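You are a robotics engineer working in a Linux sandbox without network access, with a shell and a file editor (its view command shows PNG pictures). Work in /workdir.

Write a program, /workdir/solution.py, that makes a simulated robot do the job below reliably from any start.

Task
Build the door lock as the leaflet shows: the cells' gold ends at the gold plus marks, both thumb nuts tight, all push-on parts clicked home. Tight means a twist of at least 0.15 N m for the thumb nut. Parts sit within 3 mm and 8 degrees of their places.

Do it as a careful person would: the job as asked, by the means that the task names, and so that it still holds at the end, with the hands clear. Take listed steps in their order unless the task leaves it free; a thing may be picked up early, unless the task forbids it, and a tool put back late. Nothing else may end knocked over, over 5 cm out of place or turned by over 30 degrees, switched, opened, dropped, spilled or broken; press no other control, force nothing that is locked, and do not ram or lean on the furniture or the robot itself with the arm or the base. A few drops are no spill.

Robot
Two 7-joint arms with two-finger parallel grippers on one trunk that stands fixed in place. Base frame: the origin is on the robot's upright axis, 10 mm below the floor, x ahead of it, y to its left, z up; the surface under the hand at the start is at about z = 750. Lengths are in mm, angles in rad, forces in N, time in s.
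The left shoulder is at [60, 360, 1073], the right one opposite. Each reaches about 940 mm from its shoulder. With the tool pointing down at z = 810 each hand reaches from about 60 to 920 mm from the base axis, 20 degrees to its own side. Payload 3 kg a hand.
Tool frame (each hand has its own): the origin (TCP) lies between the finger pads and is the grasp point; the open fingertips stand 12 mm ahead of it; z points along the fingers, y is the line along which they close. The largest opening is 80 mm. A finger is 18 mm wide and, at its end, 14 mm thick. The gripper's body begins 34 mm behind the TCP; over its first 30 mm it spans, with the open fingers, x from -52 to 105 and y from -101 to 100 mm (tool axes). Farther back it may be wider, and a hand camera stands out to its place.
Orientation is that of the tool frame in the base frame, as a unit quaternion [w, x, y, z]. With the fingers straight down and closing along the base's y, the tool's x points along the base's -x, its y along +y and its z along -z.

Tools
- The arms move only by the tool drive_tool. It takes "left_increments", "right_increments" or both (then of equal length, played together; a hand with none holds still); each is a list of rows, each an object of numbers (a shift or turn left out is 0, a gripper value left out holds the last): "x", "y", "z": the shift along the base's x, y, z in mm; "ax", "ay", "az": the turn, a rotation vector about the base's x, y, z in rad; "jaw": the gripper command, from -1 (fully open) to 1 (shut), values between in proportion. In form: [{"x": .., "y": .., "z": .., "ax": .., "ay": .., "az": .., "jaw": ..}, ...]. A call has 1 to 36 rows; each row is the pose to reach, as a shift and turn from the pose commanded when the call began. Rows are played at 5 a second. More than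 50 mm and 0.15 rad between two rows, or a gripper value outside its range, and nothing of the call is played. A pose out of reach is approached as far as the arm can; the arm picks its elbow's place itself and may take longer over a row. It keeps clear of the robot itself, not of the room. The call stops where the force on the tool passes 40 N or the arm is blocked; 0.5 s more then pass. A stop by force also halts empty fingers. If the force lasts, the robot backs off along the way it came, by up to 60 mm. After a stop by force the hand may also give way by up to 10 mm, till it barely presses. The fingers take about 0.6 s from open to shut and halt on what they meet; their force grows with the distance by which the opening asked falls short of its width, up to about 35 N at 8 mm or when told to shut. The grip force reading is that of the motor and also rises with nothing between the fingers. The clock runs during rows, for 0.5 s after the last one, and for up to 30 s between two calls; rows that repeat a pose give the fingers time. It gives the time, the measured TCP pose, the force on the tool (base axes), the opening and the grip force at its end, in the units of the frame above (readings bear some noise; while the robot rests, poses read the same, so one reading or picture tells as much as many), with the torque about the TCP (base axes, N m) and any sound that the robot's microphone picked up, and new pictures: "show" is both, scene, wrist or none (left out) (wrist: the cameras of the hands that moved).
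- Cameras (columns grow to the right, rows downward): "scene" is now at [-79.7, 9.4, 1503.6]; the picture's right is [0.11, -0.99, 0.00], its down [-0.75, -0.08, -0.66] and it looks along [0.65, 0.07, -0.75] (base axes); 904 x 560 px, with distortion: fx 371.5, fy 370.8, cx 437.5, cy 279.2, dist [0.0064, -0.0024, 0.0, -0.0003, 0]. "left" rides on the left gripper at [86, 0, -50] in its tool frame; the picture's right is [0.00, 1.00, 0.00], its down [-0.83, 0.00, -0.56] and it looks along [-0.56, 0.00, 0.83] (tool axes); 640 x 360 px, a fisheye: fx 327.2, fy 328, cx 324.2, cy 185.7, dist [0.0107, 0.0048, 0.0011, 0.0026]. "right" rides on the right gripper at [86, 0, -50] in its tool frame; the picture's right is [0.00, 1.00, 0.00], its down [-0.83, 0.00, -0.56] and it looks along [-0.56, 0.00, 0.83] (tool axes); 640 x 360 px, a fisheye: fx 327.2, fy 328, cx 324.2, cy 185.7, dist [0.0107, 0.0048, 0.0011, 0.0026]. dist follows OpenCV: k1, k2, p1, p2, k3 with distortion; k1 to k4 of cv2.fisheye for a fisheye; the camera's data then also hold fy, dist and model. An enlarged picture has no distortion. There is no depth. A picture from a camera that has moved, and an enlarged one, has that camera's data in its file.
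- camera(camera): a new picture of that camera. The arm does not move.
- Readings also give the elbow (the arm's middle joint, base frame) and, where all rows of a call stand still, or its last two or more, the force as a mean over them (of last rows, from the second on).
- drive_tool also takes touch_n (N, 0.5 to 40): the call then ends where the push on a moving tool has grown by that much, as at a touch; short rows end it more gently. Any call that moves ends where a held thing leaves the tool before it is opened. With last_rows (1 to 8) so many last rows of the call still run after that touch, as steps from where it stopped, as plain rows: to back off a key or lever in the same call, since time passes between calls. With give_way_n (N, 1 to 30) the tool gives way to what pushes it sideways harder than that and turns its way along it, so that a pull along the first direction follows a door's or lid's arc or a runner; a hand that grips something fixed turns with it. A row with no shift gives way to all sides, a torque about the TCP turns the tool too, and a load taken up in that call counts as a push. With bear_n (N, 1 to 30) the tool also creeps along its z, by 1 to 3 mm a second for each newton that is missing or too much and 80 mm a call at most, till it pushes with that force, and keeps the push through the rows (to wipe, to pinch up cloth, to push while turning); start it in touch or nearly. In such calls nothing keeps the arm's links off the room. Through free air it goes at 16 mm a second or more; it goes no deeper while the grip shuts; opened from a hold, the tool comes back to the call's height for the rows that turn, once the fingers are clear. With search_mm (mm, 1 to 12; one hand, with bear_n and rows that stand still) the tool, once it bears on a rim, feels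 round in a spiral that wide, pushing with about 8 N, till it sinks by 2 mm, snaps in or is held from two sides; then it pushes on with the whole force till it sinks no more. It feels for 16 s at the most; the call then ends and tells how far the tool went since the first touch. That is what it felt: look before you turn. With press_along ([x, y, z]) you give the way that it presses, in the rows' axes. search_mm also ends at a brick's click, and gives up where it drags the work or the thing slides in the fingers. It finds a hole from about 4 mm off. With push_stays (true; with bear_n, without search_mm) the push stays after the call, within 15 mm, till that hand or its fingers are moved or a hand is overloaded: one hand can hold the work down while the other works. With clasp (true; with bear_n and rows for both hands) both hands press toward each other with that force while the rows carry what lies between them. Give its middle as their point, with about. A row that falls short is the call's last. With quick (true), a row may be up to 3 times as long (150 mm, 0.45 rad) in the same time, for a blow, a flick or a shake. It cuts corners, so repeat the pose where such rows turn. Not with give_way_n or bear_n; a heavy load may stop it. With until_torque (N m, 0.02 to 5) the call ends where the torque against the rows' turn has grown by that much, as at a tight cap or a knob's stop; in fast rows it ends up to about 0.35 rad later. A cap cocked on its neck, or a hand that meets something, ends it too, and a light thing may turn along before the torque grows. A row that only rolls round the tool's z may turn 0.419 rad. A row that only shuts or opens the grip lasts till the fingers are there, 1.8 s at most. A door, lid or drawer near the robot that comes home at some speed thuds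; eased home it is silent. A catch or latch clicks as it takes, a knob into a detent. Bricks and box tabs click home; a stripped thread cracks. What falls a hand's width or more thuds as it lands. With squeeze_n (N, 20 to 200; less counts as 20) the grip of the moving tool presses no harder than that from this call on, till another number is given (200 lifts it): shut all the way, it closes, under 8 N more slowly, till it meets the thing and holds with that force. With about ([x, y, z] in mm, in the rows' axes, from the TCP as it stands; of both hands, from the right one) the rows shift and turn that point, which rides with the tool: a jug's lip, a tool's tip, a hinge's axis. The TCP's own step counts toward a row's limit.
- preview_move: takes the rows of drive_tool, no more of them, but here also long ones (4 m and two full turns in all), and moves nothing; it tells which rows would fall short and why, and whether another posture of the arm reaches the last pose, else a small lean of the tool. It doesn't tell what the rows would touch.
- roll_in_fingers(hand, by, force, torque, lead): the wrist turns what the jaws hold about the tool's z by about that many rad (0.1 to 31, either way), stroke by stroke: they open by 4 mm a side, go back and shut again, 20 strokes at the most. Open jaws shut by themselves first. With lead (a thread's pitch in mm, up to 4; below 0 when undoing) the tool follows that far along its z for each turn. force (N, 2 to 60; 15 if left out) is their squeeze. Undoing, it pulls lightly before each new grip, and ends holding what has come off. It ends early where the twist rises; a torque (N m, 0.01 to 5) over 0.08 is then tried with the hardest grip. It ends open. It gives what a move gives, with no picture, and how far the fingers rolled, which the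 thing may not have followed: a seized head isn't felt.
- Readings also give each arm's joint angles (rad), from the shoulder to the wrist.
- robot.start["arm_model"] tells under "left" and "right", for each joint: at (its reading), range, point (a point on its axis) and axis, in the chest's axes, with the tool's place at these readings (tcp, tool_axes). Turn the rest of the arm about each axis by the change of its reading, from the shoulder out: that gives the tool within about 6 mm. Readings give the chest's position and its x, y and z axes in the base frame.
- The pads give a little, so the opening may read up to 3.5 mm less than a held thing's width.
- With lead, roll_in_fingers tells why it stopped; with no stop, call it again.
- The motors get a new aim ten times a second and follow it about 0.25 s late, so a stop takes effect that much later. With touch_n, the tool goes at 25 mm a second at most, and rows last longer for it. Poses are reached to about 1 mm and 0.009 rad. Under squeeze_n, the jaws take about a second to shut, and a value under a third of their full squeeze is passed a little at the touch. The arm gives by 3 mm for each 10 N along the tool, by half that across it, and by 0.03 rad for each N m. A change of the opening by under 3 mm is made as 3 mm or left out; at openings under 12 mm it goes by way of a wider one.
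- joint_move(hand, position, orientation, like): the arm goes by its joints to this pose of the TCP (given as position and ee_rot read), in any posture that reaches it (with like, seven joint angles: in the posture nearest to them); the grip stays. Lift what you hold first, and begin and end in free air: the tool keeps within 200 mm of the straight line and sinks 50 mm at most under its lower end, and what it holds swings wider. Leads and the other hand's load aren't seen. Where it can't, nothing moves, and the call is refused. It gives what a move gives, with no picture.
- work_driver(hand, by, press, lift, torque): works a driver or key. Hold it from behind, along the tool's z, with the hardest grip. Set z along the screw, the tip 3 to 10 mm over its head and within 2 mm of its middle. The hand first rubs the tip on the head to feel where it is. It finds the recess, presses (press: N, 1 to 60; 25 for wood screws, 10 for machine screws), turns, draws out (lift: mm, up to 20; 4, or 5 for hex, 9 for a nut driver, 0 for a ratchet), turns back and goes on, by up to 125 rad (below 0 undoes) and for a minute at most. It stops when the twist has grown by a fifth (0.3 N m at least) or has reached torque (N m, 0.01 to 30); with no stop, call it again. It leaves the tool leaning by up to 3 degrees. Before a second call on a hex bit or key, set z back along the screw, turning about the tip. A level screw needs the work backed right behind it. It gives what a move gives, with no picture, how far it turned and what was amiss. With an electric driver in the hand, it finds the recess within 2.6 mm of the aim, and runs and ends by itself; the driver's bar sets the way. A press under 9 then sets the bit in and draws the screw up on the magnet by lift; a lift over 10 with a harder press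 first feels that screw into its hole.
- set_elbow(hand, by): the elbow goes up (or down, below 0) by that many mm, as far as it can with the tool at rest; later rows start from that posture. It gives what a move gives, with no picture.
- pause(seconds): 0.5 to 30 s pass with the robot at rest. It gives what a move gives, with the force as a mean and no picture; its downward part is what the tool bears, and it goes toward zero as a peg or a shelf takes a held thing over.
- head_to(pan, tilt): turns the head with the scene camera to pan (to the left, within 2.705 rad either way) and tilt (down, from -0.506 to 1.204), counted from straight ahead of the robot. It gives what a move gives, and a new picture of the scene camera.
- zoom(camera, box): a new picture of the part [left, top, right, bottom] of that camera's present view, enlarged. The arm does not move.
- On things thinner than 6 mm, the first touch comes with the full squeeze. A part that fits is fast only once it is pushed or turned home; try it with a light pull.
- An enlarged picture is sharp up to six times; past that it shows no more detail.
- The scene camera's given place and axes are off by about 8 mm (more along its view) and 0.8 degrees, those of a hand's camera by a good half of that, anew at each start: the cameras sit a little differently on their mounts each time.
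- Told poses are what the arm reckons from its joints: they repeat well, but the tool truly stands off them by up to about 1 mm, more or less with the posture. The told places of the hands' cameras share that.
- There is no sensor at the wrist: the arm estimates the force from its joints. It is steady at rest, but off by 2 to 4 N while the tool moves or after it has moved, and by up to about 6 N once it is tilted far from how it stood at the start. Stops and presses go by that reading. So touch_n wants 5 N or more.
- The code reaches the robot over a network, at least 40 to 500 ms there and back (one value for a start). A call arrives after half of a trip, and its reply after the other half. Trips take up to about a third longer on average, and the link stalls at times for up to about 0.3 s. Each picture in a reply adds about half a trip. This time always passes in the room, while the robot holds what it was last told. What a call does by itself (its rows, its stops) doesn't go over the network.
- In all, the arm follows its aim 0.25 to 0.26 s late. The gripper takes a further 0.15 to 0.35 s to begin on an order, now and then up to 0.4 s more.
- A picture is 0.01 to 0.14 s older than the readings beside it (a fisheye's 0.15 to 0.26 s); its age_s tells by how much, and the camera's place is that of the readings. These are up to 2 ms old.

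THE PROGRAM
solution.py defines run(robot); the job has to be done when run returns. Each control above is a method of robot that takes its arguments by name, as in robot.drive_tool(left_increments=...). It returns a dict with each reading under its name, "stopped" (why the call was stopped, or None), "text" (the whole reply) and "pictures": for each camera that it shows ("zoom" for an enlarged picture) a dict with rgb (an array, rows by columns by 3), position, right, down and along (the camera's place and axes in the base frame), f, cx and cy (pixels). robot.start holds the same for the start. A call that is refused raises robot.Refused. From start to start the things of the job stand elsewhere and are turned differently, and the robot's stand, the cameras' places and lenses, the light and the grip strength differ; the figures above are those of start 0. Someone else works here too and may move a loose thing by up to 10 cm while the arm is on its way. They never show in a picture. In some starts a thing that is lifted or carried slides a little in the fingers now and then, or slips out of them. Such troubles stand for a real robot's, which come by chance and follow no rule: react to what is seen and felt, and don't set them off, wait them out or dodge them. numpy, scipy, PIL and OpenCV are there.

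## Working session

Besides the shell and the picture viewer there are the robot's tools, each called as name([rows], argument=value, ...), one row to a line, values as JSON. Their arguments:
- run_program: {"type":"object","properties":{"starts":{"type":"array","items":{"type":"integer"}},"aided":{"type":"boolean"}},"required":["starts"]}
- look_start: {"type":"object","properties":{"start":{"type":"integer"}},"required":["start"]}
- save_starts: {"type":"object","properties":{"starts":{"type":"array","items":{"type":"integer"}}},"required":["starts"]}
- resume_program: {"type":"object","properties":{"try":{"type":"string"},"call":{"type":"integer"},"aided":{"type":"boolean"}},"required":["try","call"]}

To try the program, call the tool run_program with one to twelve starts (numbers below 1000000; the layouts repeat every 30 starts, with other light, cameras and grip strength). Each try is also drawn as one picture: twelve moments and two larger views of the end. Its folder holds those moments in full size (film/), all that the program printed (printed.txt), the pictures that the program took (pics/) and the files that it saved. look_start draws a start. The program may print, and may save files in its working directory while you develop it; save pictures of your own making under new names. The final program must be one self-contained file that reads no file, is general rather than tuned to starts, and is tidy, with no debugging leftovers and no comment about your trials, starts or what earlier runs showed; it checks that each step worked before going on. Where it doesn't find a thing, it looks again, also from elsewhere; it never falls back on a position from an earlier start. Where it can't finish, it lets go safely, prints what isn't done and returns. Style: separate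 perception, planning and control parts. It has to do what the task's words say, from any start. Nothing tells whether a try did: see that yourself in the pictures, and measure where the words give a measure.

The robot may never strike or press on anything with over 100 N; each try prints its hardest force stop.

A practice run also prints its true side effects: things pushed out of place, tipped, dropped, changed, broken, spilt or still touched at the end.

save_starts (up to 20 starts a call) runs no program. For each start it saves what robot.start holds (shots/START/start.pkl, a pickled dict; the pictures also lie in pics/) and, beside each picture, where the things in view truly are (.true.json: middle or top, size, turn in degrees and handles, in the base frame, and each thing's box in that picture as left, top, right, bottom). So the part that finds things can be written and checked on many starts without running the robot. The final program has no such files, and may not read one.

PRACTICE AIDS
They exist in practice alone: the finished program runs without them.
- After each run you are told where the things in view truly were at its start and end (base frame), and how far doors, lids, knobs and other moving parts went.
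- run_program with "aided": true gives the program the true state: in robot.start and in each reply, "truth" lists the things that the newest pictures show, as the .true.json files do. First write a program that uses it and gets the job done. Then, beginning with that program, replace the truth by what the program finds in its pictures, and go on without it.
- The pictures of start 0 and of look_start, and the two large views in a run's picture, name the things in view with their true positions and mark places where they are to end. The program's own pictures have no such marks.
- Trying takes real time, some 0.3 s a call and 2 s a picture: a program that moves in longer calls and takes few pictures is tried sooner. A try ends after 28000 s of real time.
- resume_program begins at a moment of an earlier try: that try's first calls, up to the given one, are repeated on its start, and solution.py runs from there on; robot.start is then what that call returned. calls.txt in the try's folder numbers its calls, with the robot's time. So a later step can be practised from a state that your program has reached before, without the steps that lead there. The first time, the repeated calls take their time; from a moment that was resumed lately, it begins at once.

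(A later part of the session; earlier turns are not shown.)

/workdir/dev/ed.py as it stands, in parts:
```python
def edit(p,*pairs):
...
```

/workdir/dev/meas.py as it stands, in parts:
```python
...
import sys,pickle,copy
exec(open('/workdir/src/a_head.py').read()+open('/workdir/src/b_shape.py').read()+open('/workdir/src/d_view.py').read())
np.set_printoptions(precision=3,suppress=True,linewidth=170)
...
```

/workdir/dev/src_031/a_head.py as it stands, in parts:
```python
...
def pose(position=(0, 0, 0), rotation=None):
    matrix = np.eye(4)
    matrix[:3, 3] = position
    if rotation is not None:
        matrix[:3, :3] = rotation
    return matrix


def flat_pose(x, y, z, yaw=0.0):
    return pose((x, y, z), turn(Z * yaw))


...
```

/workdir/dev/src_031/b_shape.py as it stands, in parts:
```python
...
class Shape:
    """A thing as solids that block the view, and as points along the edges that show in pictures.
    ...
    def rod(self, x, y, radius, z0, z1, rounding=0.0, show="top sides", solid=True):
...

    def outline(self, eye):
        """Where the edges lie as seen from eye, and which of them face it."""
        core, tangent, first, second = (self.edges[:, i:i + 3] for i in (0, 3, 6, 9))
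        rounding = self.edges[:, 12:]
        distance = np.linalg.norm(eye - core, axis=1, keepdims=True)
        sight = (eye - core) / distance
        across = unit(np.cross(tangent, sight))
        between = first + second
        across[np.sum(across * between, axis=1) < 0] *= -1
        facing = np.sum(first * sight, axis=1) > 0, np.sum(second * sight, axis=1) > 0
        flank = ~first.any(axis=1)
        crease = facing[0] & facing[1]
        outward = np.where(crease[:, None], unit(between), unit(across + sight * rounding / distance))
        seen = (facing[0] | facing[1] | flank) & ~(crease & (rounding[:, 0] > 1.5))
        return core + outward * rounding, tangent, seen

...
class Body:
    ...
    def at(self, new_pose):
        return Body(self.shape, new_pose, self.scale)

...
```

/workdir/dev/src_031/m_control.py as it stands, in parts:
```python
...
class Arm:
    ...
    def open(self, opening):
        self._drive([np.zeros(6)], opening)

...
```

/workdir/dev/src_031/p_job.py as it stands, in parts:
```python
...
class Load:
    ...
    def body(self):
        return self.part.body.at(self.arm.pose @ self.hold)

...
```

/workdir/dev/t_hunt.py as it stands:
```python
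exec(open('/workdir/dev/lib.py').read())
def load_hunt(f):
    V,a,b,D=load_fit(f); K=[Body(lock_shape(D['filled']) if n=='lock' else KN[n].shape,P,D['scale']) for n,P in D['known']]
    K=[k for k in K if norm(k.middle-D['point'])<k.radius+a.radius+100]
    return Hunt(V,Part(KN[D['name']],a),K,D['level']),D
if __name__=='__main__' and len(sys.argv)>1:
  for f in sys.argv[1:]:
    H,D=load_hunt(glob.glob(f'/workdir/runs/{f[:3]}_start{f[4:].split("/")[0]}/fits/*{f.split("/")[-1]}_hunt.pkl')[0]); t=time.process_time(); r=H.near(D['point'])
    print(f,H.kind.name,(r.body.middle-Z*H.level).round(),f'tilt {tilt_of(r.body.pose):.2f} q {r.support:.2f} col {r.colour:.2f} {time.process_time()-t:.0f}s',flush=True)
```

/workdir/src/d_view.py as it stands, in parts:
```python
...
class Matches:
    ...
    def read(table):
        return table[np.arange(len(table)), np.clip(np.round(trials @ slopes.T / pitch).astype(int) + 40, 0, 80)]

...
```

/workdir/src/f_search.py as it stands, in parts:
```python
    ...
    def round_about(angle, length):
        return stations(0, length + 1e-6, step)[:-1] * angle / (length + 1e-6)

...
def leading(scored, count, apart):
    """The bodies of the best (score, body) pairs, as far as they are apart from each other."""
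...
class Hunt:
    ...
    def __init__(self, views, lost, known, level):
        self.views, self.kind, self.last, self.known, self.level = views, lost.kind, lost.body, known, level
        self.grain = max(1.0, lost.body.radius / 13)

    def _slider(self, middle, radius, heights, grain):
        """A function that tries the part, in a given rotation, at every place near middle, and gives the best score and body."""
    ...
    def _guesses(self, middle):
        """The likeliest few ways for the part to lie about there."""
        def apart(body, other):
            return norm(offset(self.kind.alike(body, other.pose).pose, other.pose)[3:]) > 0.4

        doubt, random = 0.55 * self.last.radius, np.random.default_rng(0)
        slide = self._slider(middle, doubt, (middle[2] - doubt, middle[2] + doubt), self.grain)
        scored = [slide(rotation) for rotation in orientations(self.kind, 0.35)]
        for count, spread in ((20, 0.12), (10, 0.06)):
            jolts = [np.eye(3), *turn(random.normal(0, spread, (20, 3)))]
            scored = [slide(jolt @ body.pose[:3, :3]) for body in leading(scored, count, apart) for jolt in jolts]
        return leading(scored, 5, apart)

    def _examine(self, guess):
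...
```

```bash
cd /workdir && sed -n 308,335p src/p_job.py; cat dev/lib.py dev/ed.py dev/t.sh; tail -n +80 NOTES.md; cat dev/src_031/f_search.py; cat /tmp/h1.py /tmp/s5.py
```

```text
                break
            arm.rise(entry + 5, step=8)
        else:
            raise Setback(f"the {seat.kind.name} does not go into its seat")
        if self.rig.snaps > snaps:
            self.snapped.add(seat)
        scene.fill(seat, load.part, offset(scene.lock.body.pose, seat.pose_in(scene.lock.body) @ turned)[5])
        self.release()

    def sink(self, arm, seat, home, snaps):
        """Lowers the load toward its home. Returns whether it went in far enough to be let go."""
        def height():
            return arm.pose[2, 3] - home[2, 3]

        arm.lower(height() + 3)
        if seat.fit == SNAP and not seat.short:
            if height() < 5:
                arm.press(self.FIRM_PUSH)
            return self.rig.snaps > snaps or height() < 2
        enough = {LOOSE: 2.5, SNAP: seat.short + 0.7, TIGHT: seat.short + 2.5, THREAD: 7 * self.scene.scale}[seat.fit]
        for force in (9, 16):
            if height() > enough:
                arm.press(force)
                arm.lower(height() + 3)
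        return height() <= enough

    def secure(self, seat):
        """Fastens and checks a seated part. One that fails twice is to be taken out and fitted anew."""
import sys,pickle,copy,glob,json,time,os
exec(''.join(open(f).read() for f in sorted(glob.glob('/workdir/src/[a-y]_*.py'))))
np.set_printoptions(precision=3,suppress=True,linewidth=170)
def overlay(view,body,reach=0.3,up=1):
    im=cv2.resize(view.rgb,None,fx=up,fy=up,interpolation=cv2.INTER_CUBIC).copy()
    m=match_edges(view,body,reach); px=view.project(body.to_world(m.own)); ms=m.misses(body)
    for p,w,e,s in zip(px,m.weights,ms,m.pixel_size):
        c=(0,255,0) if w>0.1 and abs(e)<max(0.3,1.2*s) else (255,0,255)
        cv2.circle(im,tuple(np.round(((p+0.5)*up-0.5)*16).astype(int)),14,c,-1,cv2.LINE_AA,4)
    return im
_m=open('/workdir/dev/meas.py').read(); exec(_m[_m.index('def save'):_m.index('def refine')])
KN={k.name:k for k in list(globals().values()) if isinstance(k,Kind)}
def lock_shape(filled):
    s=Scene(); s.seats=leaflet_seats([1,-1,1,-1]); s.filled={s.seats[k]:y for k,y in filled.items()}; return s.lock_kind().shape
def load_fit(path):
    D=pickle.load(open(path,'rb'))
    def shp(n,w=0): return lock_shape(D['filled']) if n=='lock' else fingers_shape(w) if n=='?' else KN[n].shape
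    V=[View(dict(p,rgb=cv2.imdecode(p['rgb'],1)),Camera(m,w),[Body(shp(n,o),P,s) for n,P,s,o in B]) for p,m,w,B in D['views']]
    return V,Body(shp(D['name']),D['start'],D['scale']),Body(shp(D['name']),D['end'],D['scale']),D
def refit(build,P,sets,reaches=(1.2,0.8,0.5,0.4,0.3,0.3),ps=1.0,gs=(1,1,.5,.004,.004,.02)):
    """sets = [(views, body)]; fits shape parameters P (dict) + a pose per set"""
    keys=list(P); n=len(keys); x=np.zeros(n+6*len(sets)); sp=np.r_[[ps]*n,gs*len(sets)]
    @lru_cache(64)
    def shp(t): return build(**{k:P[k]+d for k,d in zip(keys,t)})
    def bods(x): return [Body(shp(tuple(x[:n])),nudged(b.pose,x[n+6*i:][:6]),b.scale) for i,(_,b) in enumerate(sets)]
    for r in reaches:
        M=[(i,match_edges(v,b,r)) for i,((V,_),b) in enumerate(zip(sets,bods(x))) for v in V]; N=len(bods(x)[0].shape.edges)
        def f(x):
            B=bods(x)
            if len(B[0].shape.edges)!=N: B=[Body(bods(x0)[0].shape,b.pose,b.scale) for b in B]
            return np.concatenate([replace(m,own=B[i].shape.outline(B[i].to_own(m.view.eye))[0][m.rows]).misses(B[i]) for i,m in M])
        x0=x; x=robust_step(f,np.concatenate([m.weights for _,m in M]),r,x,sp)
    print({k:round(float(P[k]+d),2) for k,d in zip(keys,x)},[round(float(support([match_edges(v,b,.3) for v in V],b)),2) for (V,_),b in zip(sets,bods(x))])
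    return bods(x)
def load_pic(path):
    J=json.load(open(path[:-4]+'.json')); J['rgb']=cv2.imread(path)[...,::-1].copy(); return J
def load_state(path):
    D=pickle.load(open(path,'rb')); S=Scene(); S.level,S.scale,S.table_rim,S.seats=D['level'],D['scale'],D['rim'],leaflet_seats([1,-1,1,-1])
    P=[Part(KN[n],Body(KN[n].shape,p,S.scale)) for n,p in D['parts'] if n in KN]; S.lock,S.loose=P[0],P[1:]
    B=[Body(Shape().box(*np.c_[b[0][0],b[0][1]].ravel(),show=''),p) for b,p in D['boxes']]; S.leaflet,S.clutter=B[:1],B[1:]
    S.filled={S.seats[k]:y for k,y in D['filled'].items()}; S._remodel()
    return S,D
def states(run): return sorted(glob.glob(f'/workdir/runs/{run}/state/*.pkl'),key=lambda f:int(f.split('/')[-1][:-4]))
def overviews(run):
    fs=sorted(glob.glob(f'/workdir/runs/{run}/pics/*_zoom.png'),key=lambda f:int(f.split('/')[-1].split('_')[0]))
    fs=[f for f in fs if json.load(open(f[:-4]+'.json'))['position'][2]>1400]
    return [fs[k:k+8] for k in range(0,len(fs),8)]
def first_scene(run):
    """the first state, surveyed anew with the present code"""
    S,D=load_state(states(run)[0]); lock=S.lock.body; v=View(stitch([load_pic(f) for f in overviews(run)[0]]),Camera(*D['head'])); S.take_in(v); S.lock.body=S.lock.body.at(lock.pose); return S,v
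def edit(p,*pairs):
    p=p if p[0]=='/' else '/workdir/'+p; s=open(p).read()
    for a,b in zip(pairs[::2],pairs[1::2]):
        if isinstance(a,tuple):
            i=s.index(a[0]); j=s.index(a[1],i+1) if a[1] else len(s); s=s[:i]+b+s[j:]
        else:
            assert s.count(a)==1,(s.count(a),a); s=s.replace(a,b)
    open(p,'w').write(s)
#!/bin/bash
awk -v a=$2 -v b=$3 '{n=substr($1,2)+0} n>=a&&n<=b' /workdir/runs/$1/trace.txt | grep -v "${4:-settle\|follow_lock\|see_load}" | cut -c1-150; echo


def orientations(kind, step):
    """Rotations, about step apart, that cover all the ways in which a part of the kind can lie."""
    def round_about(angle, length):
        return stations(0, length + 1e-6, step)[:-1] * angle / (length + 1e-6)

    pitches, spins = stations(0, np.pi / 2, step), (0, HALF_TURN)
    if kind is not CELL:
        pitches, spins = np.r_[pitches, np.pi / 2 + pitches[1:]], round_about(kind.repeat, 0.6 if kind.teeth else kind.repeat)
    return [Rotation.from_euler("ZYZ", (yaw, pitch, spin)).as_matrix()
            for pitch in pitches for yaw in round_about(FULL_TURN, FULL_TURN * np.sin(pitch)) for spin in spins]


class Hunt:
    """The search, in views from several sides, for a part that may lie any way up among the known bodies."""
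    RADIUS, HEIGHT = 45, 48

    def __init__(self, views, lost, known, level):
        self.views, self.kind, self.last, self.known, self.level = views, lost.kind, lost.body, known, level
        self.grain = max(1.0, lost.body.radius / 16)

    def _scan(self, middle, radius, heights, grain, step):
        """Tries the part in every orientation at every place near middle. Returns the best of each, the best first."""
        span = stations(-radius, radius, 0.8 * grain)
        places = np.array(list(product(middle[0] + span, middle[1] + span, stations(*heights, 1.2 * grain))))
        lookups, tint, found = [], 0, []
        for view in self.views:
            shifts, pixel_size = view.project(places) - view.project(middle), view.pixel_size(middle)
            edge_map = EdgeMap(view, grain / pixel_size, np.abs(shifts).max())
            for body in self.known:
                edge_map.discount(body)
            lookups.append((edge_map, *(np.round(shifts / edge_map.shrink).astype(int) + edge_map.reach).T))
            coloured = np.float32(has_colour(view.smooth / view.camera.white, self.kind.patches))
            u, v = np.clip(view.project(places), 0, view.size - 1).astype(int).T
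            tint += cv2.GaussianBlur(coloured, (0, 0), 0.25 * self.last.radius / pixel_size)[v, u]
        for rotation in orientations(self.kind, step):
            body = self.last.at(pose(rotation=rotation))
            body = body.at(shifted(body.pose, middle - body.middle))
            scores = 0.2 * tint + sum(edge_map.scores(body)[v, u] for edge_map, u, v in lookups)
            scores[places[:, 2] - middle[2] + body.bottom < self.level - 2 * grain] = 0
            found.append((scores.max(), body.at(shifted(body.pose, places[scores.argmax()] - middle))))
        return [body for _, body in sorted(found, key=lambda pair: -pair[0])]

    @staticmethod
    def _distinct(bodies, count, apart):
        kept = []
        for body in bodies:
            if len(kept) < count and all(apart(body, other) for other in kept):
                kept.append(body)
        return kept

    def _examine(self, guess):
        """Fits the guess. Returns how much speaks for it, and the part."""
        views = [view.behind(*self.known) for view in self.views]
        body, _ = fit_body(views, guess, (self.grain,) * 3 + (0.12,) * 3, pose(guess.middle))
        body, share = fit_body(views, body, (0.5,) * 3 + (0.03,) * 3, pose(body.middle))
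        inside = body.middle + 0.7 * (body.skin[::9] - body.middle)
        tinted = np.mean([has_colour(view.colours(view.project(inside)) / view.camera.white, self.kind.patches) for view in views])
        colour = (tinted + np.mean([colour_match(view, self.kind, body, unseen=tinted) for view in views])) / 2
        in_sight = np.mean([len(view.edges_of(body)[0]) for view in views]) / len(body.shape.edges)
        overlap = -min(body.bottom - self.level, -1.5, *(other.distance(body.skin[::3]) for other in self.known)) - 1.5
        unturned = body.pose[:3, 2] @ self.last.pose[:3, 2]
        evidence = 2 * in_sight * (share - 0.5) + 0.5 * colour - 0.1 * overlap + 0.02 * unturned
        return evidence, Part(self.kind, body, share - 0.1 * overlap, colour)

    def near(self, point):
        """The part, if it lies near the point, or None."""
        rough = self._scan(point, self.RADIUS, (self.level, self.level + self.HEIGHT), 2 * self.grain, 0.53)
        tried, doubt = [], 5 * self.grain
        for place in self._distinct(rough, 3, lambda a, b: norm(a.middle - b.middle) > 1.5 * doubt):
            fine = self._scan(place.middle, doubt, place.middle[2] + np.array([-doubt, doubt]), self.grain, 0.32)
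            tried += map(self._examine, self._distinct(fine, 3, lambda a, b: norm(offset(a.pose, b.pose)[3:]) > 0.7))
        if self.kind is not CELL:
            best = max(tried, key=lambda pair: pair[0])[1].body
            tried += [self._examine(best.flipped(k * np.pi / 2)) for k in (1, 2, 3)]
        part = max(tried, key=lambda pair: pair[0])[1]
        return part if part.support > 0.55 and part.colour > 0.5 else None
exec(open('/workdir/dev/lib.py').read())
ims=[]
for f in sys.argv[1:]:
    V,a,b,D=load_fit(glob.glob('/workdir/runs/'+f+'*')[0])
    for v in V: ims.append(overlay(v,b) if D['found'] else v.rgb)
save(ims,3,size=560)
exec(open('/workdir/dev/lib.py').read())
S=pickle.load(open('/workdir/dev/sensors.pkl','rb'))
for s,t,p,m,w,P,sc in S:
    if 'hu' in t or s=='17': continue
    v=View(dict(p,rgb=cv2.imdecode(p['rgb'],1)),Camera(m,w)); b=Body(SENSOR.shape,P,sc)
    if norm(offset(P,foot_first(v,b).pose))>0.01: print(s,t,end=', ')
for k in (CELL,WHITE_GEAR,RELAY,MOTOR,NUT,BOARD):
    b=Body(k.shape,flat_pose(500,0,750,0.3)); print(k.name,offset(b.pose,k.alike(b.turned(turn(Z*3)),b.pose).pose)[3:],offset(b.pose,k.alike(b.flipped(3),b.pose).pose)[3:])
```

```bash
cd /workdir; ls runs/03[01]*/fits/*_hunt.pkl | wc -l; for d in runs/030_start* runs/031_start*; do echo "== $d"; grep -h "hunt" $d/trace.txt | cut -c1-110; done | head -130; ls dev/hunts | head
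```

```text
291
== runs/030_start13
#53 117s   hunt circuit board [656. 391.] 37s at [664. 408.   5.] tilt 0.03 sup 0.64 col 0.84
#78 194s   hunt circuit board [664. 407.] 37s None
#85 238s   hunt circuit board [631. 338.] 37s at [631. 341.   5.] tilt 0.01 sup 0.56 col 0.84
#131 360s   hunt deadbolt [435. 233.] 30s at [440. 236.   8.] tilt 0.01 sup 0.67 col 0.97
== runs/030_start14
#121 231s   hunt yellow gear [640. -57.] 7s at [634. -74.  17.] tilt 0.61 sup 0.65 col 1.00
#291 535s   hunt sensor [589.  54.] 3s at [590.  53.  13.] tilt 3.04 sup 0.77 col 0.86
#300 565s   hunt sensor [590.  54.] 3s at [590.  53.  13.] tilt 0.15 sup 0.71 col 0.87
#309 604s   hunt sensor [589.  53.] 3s at [589.  53.  13.] tilt 0.07 sup 0.74 col 0.83
#368 702s   hunt sensor [589.  54.] 2s at [590.  53.  12.] tilt 0.11 sup 0.75 col 0.83
#454 868s   hunt sensor [589.  54.] 2s at [590.  53.  13.] tilt 3.03 sup 0.79 col 0.73
#469 913s   hunt sensor [590.  53.] 2s at [590.  53.  13.] tilt 2.98 sup 0.70 col 0.85
#478 941s   hunt sensor [589.  53.] 2s at [590.  53.  13.] tilt 3.01 sup 0.73 col 0.80
#487 970s   hunt sensor [590.  54.] 3s at [590.  53.  13.] tilt 3.00 sup 0.71 col 0.82
#508 1026s   hunt sensor [590.  53.] 2s at [590.  53.  13.] tilt 2.99 sup 0.70 col 0.81
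#517 1054s   hunt sensor [588.  53.] 2s at [590.  53.  13.] tilt 0.11 sup 0.77 col 0.80
#539 1126s   hunt sensor [590.  53.] 2s at [590.  53.  13.] tilt 0.10 sup 0.75 col 0.82
== runs/030_start15
#135 274s   hunt white gear [595. 152.] 8s None
#142 298s   hunt white gear [618. 128.] 8s None
#149 322s   hunt white gear [552. 106.] 6s None
#156 343s   hunt white gear [635.  75.] 8s None
#163 367s   hunt white gear [569.  53.] 8s None
#173 399s   hunt white gear [486.  85.] 8s None
#183 432s   hunt white gear [503.  32.] 8s None
#193 464s   hunt white gear [711. -92.] 8s None
#200 487s   hunt white gear [ 693. -236.] 8s None
#218 529s   hunt white gear [595. 152.] 6s None
#225 551s   hunt white gear [618. 128.] 8s None
#232 574s   hunt white gear [552. 107.] 4s None
#239 594s   hunt white gear [635.  75.] 8s None
#246 618s   hunt white gear [569.  54.] 9s None
#256 651s   hunt white gear [486.  85.] 8s None
#266 684s   hunt white gear [503.  32.] 8s None
#276 715s   hunt white gear [710. -92.] 8s None
#283 738s   hunt white gear [ 692. -236.] 8s None
#293 773s   hunt white gear [ 326. -486.] 8s None
#312 820s   hunt white gear [595. 152.] 6s None
#319 842s   hunt white gear [618. 128.] 6s None
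#326 864s   hunt white gear [552. 106.] 8s None
#333 888s   hunt white gear [635.  75.] 8s None
#340 911s   hunt white gear [569.  54.] 8s None
#350 943s   hunt white gear [486.  85.] 9s None
#360 977s   hunt white gear [503.  32.] 8s None
#370 1009s   hunt white gear [739. -35.] 8s None
#377 1032s   hunt white gear [711. -92.] 8s None
#384 1055s   hunt white gear [ 693. -236.] 8s None
#394 1090s   hunt white gear [ 322. -494.] 9s None
#414 1140s   hunt white gear [595. 152.] 9s None
#421 1165s   hunt white gear [618. 128.] 8s None
#428 1189s   hunt white gear [552. 106.] 8s None
#435 1213s   hunt white gear [635.  75.] 8s None
#442 1237s   hunt white gear [569.  54.] 9s None
#451 1268s   hunt white gear [486.  85.] 9s None
#461 1301s   hunt white gear [503.  32.] 9s None
#471 1338s   hunt white gear [711. -92.] 9s None
#478 1362s   hunt white gear [ 693. -236.] 8s None
#485 1388s   hunt white gear [289. 533.] 9s None
#504 1437s   hunt white gear [595. 152.] 6s None
#511 1458s   hunt white gear [618. 128.] 8s None
#518 1482s   hunt white gear [552. 107.] 6s None
#525 1504s   hunt white gear [635.  75.] 8s None
#532 1528s   hunt white gear [569.  54.] 8s None
#542 1560s   hunt white gear [486.  85.] 8s None
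#552 1596s   hunt white gear [503.  32.] 8s None
#562 1628s   hunt white gear [710. -92.] 9s None
#569 1652s   hunt white gear [ 692. -236.] 8s None
#579 1688s   hunt white gear [ 340. -482.] 8s None
#598 1735s   hunt white gear [595. 152.] 6s None
#605 1757s   hunt white gear [618. 128.] 6s None
#612 1779s   hunt white gear [552. 107.] 9s None
#619 1803s   hunt white gear [635.  75.] 8s None
#626 1827s   hunt white gear [569.  54.] 8s None
#636 1859s   hunt white gear [486.  85.] 9s None
#646 1893s   hunt white gear [503.  32.] 9s None
#656 1927s   hunt white gear [711. -92.] 8s None
#663 1950s   hunt white gear [ 693. -236.] 8s None
#673 1985s   hunt white gear [ 322. -493.] 8s None
#692 2032s   hunt white gear [595. 152.] 8s None
#699 2056s   hunt white gear [618. 128.] 9s None
#706 2080s   hunt white gear [552. 106.] 6s None
#713 2102s   hunt white gear [635.  75.] 8s None
#720 2126s   hunt white gear [569.  53.] 9s None
#730 2158s   hunt white gear [486.  85.] 8s None
#740 2193s   hunt white gear [503.  32.] 9s None
#750 2225s   hunt white gear [711. -92.] 8s None
#757 2248s   hunt white gear [ 693. -236.] 8s None
#764 2273s   hunt white gear [289. 535.] 8s None
#783 2322s   hunt white gear [595. 152.] 6s None
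#790 2344s   hunt white gear [618. 128.] 8s None
#797 2368s   hunt white gear [552. 107.] 6s None
#804 2389s   hunt white gear [635.  75.] 8s None
#811 2412s   hunt white gear [569.  54.] 8s None
#821 2445s   hunt white gear [486.  85.] 8s None
#831 2481s   hunt white gear [503.  32.] 8s None
#841 2512s   hunt white gear [710. -92.] 8s None
#848 2535s   hunt white gear [ 692. -236.] 8s None
#858 2570s   hunt white gear [ 340. -482.] 8s None
== runs/030_start16
#151 310s   hunt black gear [408.  12.] 10s None
#158 336s   hunt black gear [372.  22.] 10s at [360.  37.  34.] tilt 0.85 sup 0.58 col 0.95
#507 945s   hunt button [429.  42.] 4s at [416.  56.  37.] tilt 0.03 sup 0.67 col 0.92
#710 1287s   hunt cell [462. 113.] 4s None
#717 1306s   hunt cell [430.  89.] 5s None
#724 1327s   hunt cell [374.  91.] 3s None
#731 1346s   hunt cell [428.  19.] 4s None
#738 1367s   hunt cell [372.  21.] 5s None
#748 1397s   hunt cell [426. -50.] 4s None
#755 1417s   hunt cell [370. -49.] 4s None
#764 1443s   hunt cell [ 659. -199.] 4s None
#771 1464s   hunt cell [274. 524.] 4s None
#778 1486s   hunt cell [ 648. -330.] 4s None
#796 1538s   hunt cell [462. 113.] 4s None
#803 1558s   hunt cell [429.  90.] 4s None
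#810 1578s   hunt cell [373.  91.] 3s None
#817 1598s   hunt cell [428.  20.] 5s None
#824 1619s   hunt cell [372.  21.] 4s None
#834 1648s   hunt cell [426. -50.] 3s None
#841 1667s   hunt cell [370. -49.] 4s None
#850 1693s   hunt cell [ 660. -198.] 4s None
#857 1712s   hunt cell [ 649. -331.] 4s None
#867 1743s   hunt cell [ 267. -514.] 4s None
#886 1797s   hunt cell [462. 113.] 4s None
#893 1817s   hunt cell [430.  89.] 4s None
#900 1838s   hunt cell [374.  91.] 3s None
#907 1857s   hunt cell [428.  19.] 3s None
#914 1876s   hunt cell [372.  21.] 4s None
#924 1905s   hunt cell [426. -50.] 3s None
#931 1924s   hunt cell [370. -49.] 4s None
030_start13_0053_hunt.pkl
030_start13_0078_hunt.pkl
030_start13_0085_hunt.pkl
030_start13_0131_hunt.pkl
030_start14_0121_hunt.pkl
030_start14_0291_hunt.pkl
030_start14_0300_hunt.pkl
030_start14_0309_hunt.pkl
030_start14_0368_hunt.pkl
030_start14_0454_hunt.pkl
```

```bash
cd /workdir && export OMP_NUM_THREADS=1; python /tmp/h1.py 030_start15/fits/0135_hunt 030_start16/fits/0158_hunt; grep -h "hunt" runs/031_start*/trace.txt | grep -v None | cut -c1-110; grep -h "hunt" runs/030_start1[78]/trace.txt | grep -v None | cut -c1-110
```

```text
#517 837s   hunt relay [ 595. -139.] 14s at [ 624. -120.    8.] tilt 0.06 sup 0.69 col 0.99
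#178 361s   hunt sensor [353.  50.] 2s at [361.  67.   8.] tilt 0.01 sup 0.88 col 0.97
#488 861s   hunt button [500.  81.] 3s at [500.  86.   6.] tilt 0.51 sup 0.83 col 1.00
#726 1262s   hunt cell [ 480. -119.] 5s at [ 481. -119.    6.] tilt 0.00 sup 0.60 col 1.00
#151 305s   hunt sensor [473. 152.] 2s at [450. 143.   6.] tilt 1.49 sup 0.64 col 0.97
#166 347s   hunt sensor [451. 143.] 2s at [450. 143.   5.] tilt 1.64 sup 0.65 col 1.00
#648 1112s   hunt relay [620. 180.] 15s at [619. 181.   6.] tilt 0.03 sup 0.79 col 0.98
#234 516s   hunt sensor [592. 425.] 2s at [593. 449.   6.] tilt 1.62 sup 0.64 col 0.99
#664 1238s   hunt buzzer [ 674. -305.] 2s at [ 688. -335.   10.] tilt 1.55 sup 0.77 col 0.89
#314 595s   hunt gear cover [749. 138.] 38s at [750. 146.  13.] tilt 0.00 sup 0.77 col 0.67
#641 1185s   hunt relay [481. -85.] 14s at [ 473. -141.    8.] tilt 0.02 sup 0.77 col 0.95
#738 1383s   hunt relay [528. -11.] 14s at [494. -64.  14.] tilt 3.11 sup 0.73 col 0.84
#765 1459s   hunt relay [340. -60.] 14s at [339. -59.  10.] tilt 1.58 sup 0.68 col 0.95
#989 1840s   hunt cell [ 614. -290.] 3s at [ 610. -289.   11.] tilt 0.01 sup 0.74 col 0.87
#190 376s   hunt sensor [514.  10.] 3s at [522. -16.  10.] tilt 1.51 sup 0.66 col 0.92
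#223 470s   hunt sensor [524. -24.] 2s at [522. -17.   9.] tilt 1.49 sup 0.81 col 0.99
#259 572s   hunt sensor [524. -23.] 2s at [523. -19.  10.] tilt 1.55 sup 0.69 col 1.00
#281 631s   hunt sensor [523. -19.] 2s at [523. -19.   9.] tilt 1.50 sup 0.78 col 1.00
#317 729s   hunt sensor [524. -23.] 3s at [523. -20.   9.] tilt 1.57 sup 0.76 col 1.00
#337 796s   hunt sensor [520.  -6.] 3s at [522. -18.  10.] tilt 1.67 sup 0.65 col 0.92
#376 908s   hunt sensor [524. -24.] 2s at [520. -20.  10.] tilt 1.55 sup 0.78 col 0.96
#397 977s   hunt sensor [520. -20.] 2s at [520. -20.   9.] tilt 1.51 sup 0.78 col 0.97
#419 1055s   hunt sensor [520. -20.] 2s at [520. -20.  10.] tilt 1.50 sup 0.82 col 0.97
#440 1123s   hunt sensor [520. -20.] 2s at [520. -19.   9.] tilt 1.65 sup 0.78 col 0.98
#470 1208s   hunt sensor [524. -23.] 2s at [520. -20.  10.] tilt 1.50 sup 0.85 col 0.97
#491 1275s   hunt sensor [520. -20.] 2s at [520. -20.   9.] tilt 1.49 sup 0.77 col 0.97
#512 1340s   hunt sensor [520. -20.] 2s at [520. -19.   9.] tilt 1.64 sup 0.76 col 0.98
#531 1400s   hunt sensor [548.   1.] 2s at [523. -18.  10.] tilt 1.64 sup 0.61 col 0.91
#571 1513s   hunt sensor [524. -24.] 2s at [522. -19.  10.] tilt 1.60 sup 0.83 col 1.00
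#592 1582s   hunt sensor [550.   2.] 3s at [520. -18.   9.] tilt 1.54 sup 0.68 col 0.91
#631 1698s   hunt sensor [525. -23.] 2s at [523. -18.   9.] tilt 1.63 sup 0.83 col 1.00
#651 1758s   hunt sensor [467. -59.] 2s at [521. -20.  10.] tilt 1.47 sup 0.68 col 1.00
#675 1834s   hunt sensor [520. -20.] 2s at [521. -20.  10.] tilt 1.60 sup 0.81 col 0.96
#711 1937s   hunt sensor [524. -23.] 3s at [523. -20.   9.] tilt 1.63 sup 0.66 col 0.99
#74 228s   hunt circuit board [636. -34.] 36s at [640.   7.  15.] tilt 0.47 sup 0.61 col 0.96
#101 307s   hunt circuit board [607.  13.] 36s at [569. -14.   4.] tilt 0.01 sup 0.61 col 0.93
#516 1896s   hunt motor [540. -43.] 27s at [541. -44.   7.] tilt 0.03 sup 0.57 col 0.98
```

View /tmp/a.png

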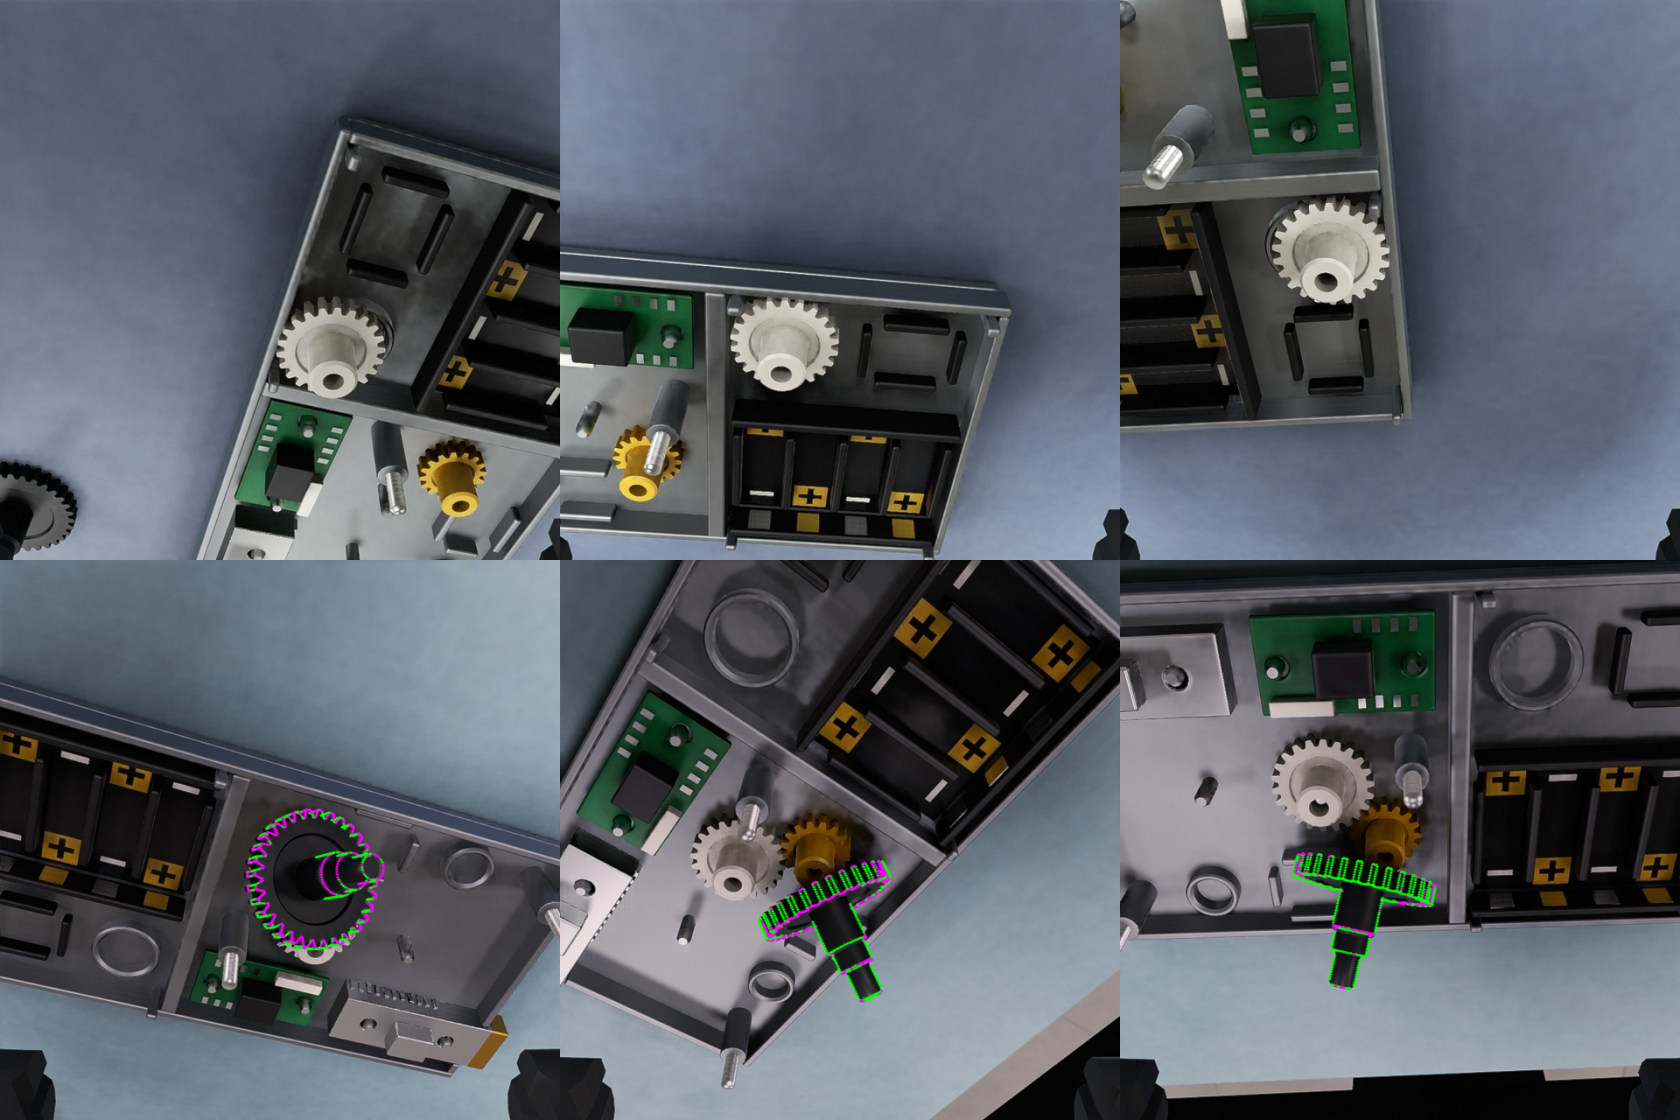

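```bash
cd /workdir && export OMP_NUM_THREADS=1; cat > /tmp/e.py <<'E'
exec(open('/workdir/dev/ed.py').read())
edit('src/b_shape.py','''    def outline(self, eye):''','''    def blank(self):
        """The gear as it looks when its teeth blur."""
        shape = Shape(self.spacing)
        for k, (x, y, radius, *rest) in enumerate(self.rods):
            shape.rod(x, y, radius + 1.6 * (k == 0), *rest, show="top sides foot")
        return shape

    def outline(self, eye):''')
edit('src/f_search.py','round_about(kind.repeat, 0.6 if kind.teeth else kind.repeat)','round_about(kind.symmetry, kind.symmetry)',
'''        self.grain = max(1.0, lost.body.radius / 13)
''','''        self.grain = max(1.0, lost.body.radius / 13)
        self.sketch = replace(lost.body, shape=lost.body.shape.blank()) if lost.kind.teeth else lost.body
''','body = self.last.at(pose(rotation=rotation))','body = self.sketch.at(pose(rotation=rotation))',
'''        return leading(scored, 5, apart)
''','''        spins = np.arange(3 if self.kind.teeth else 1) * self.kind.repeat / 3
        return [self.last.at(body.pose @ flat_pose(0, 0, 0, spin)) for body in leading(scored, 5, apart) for spin in spins][:6]
''')
E
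python /tmp/e.py; (python dev/t_hunt.py 030/15/135 030/15/142 030/15/149 030/15/156 030/14/121 > /tmp/o1 &  python dev/t_hunt.py 030/16/151 030/16/158 030/18/606 031/28/731 > /tmp/o2; wait); cat /tmp/o1 /tmp/o2
```

```text
030/15/135 white gear [586. 132.  13.] tilt 3.04 q 0.41 col 0.98 9s
030/15/142 white gear [586. 130.   9.] tilt 2.92 q 0.51 col 0.98 16s
030/15/149 white gear [587. 129.   8.] tilt 2.97 q 0.47 col 0.98 16s
030/15/156 white gear [586. 130.   9.] tilt 2.93 q 0.52 col 0.95 8s
030/14/121 yellow gear [634. -74.  18.] tilt 0.61 q 0.73 col 1.00 15s
030/16/151 black gear [364.  32.  25.] tilt 2.56 q 0.27 col 0.83 20s
030/16/158 black gear [366.  38.  28.] tilt 2.12 q 0.28 col 0.88 21s
030/18/606 motor [703. -20.  43.] tilt 2.28 q 0.33 col 0.98 26s
031/28/731 relay [491. -63.  18.] tilt 2.18 q 0.38 col 0.95 11s
```

```bash
cd /workdir && export OMP_NUM_THREADS=1; python /tmp/h1.py 030_start18/fits/0606_hunt 031_start28/fits/0731_hunt
```

```text
(no output)
```

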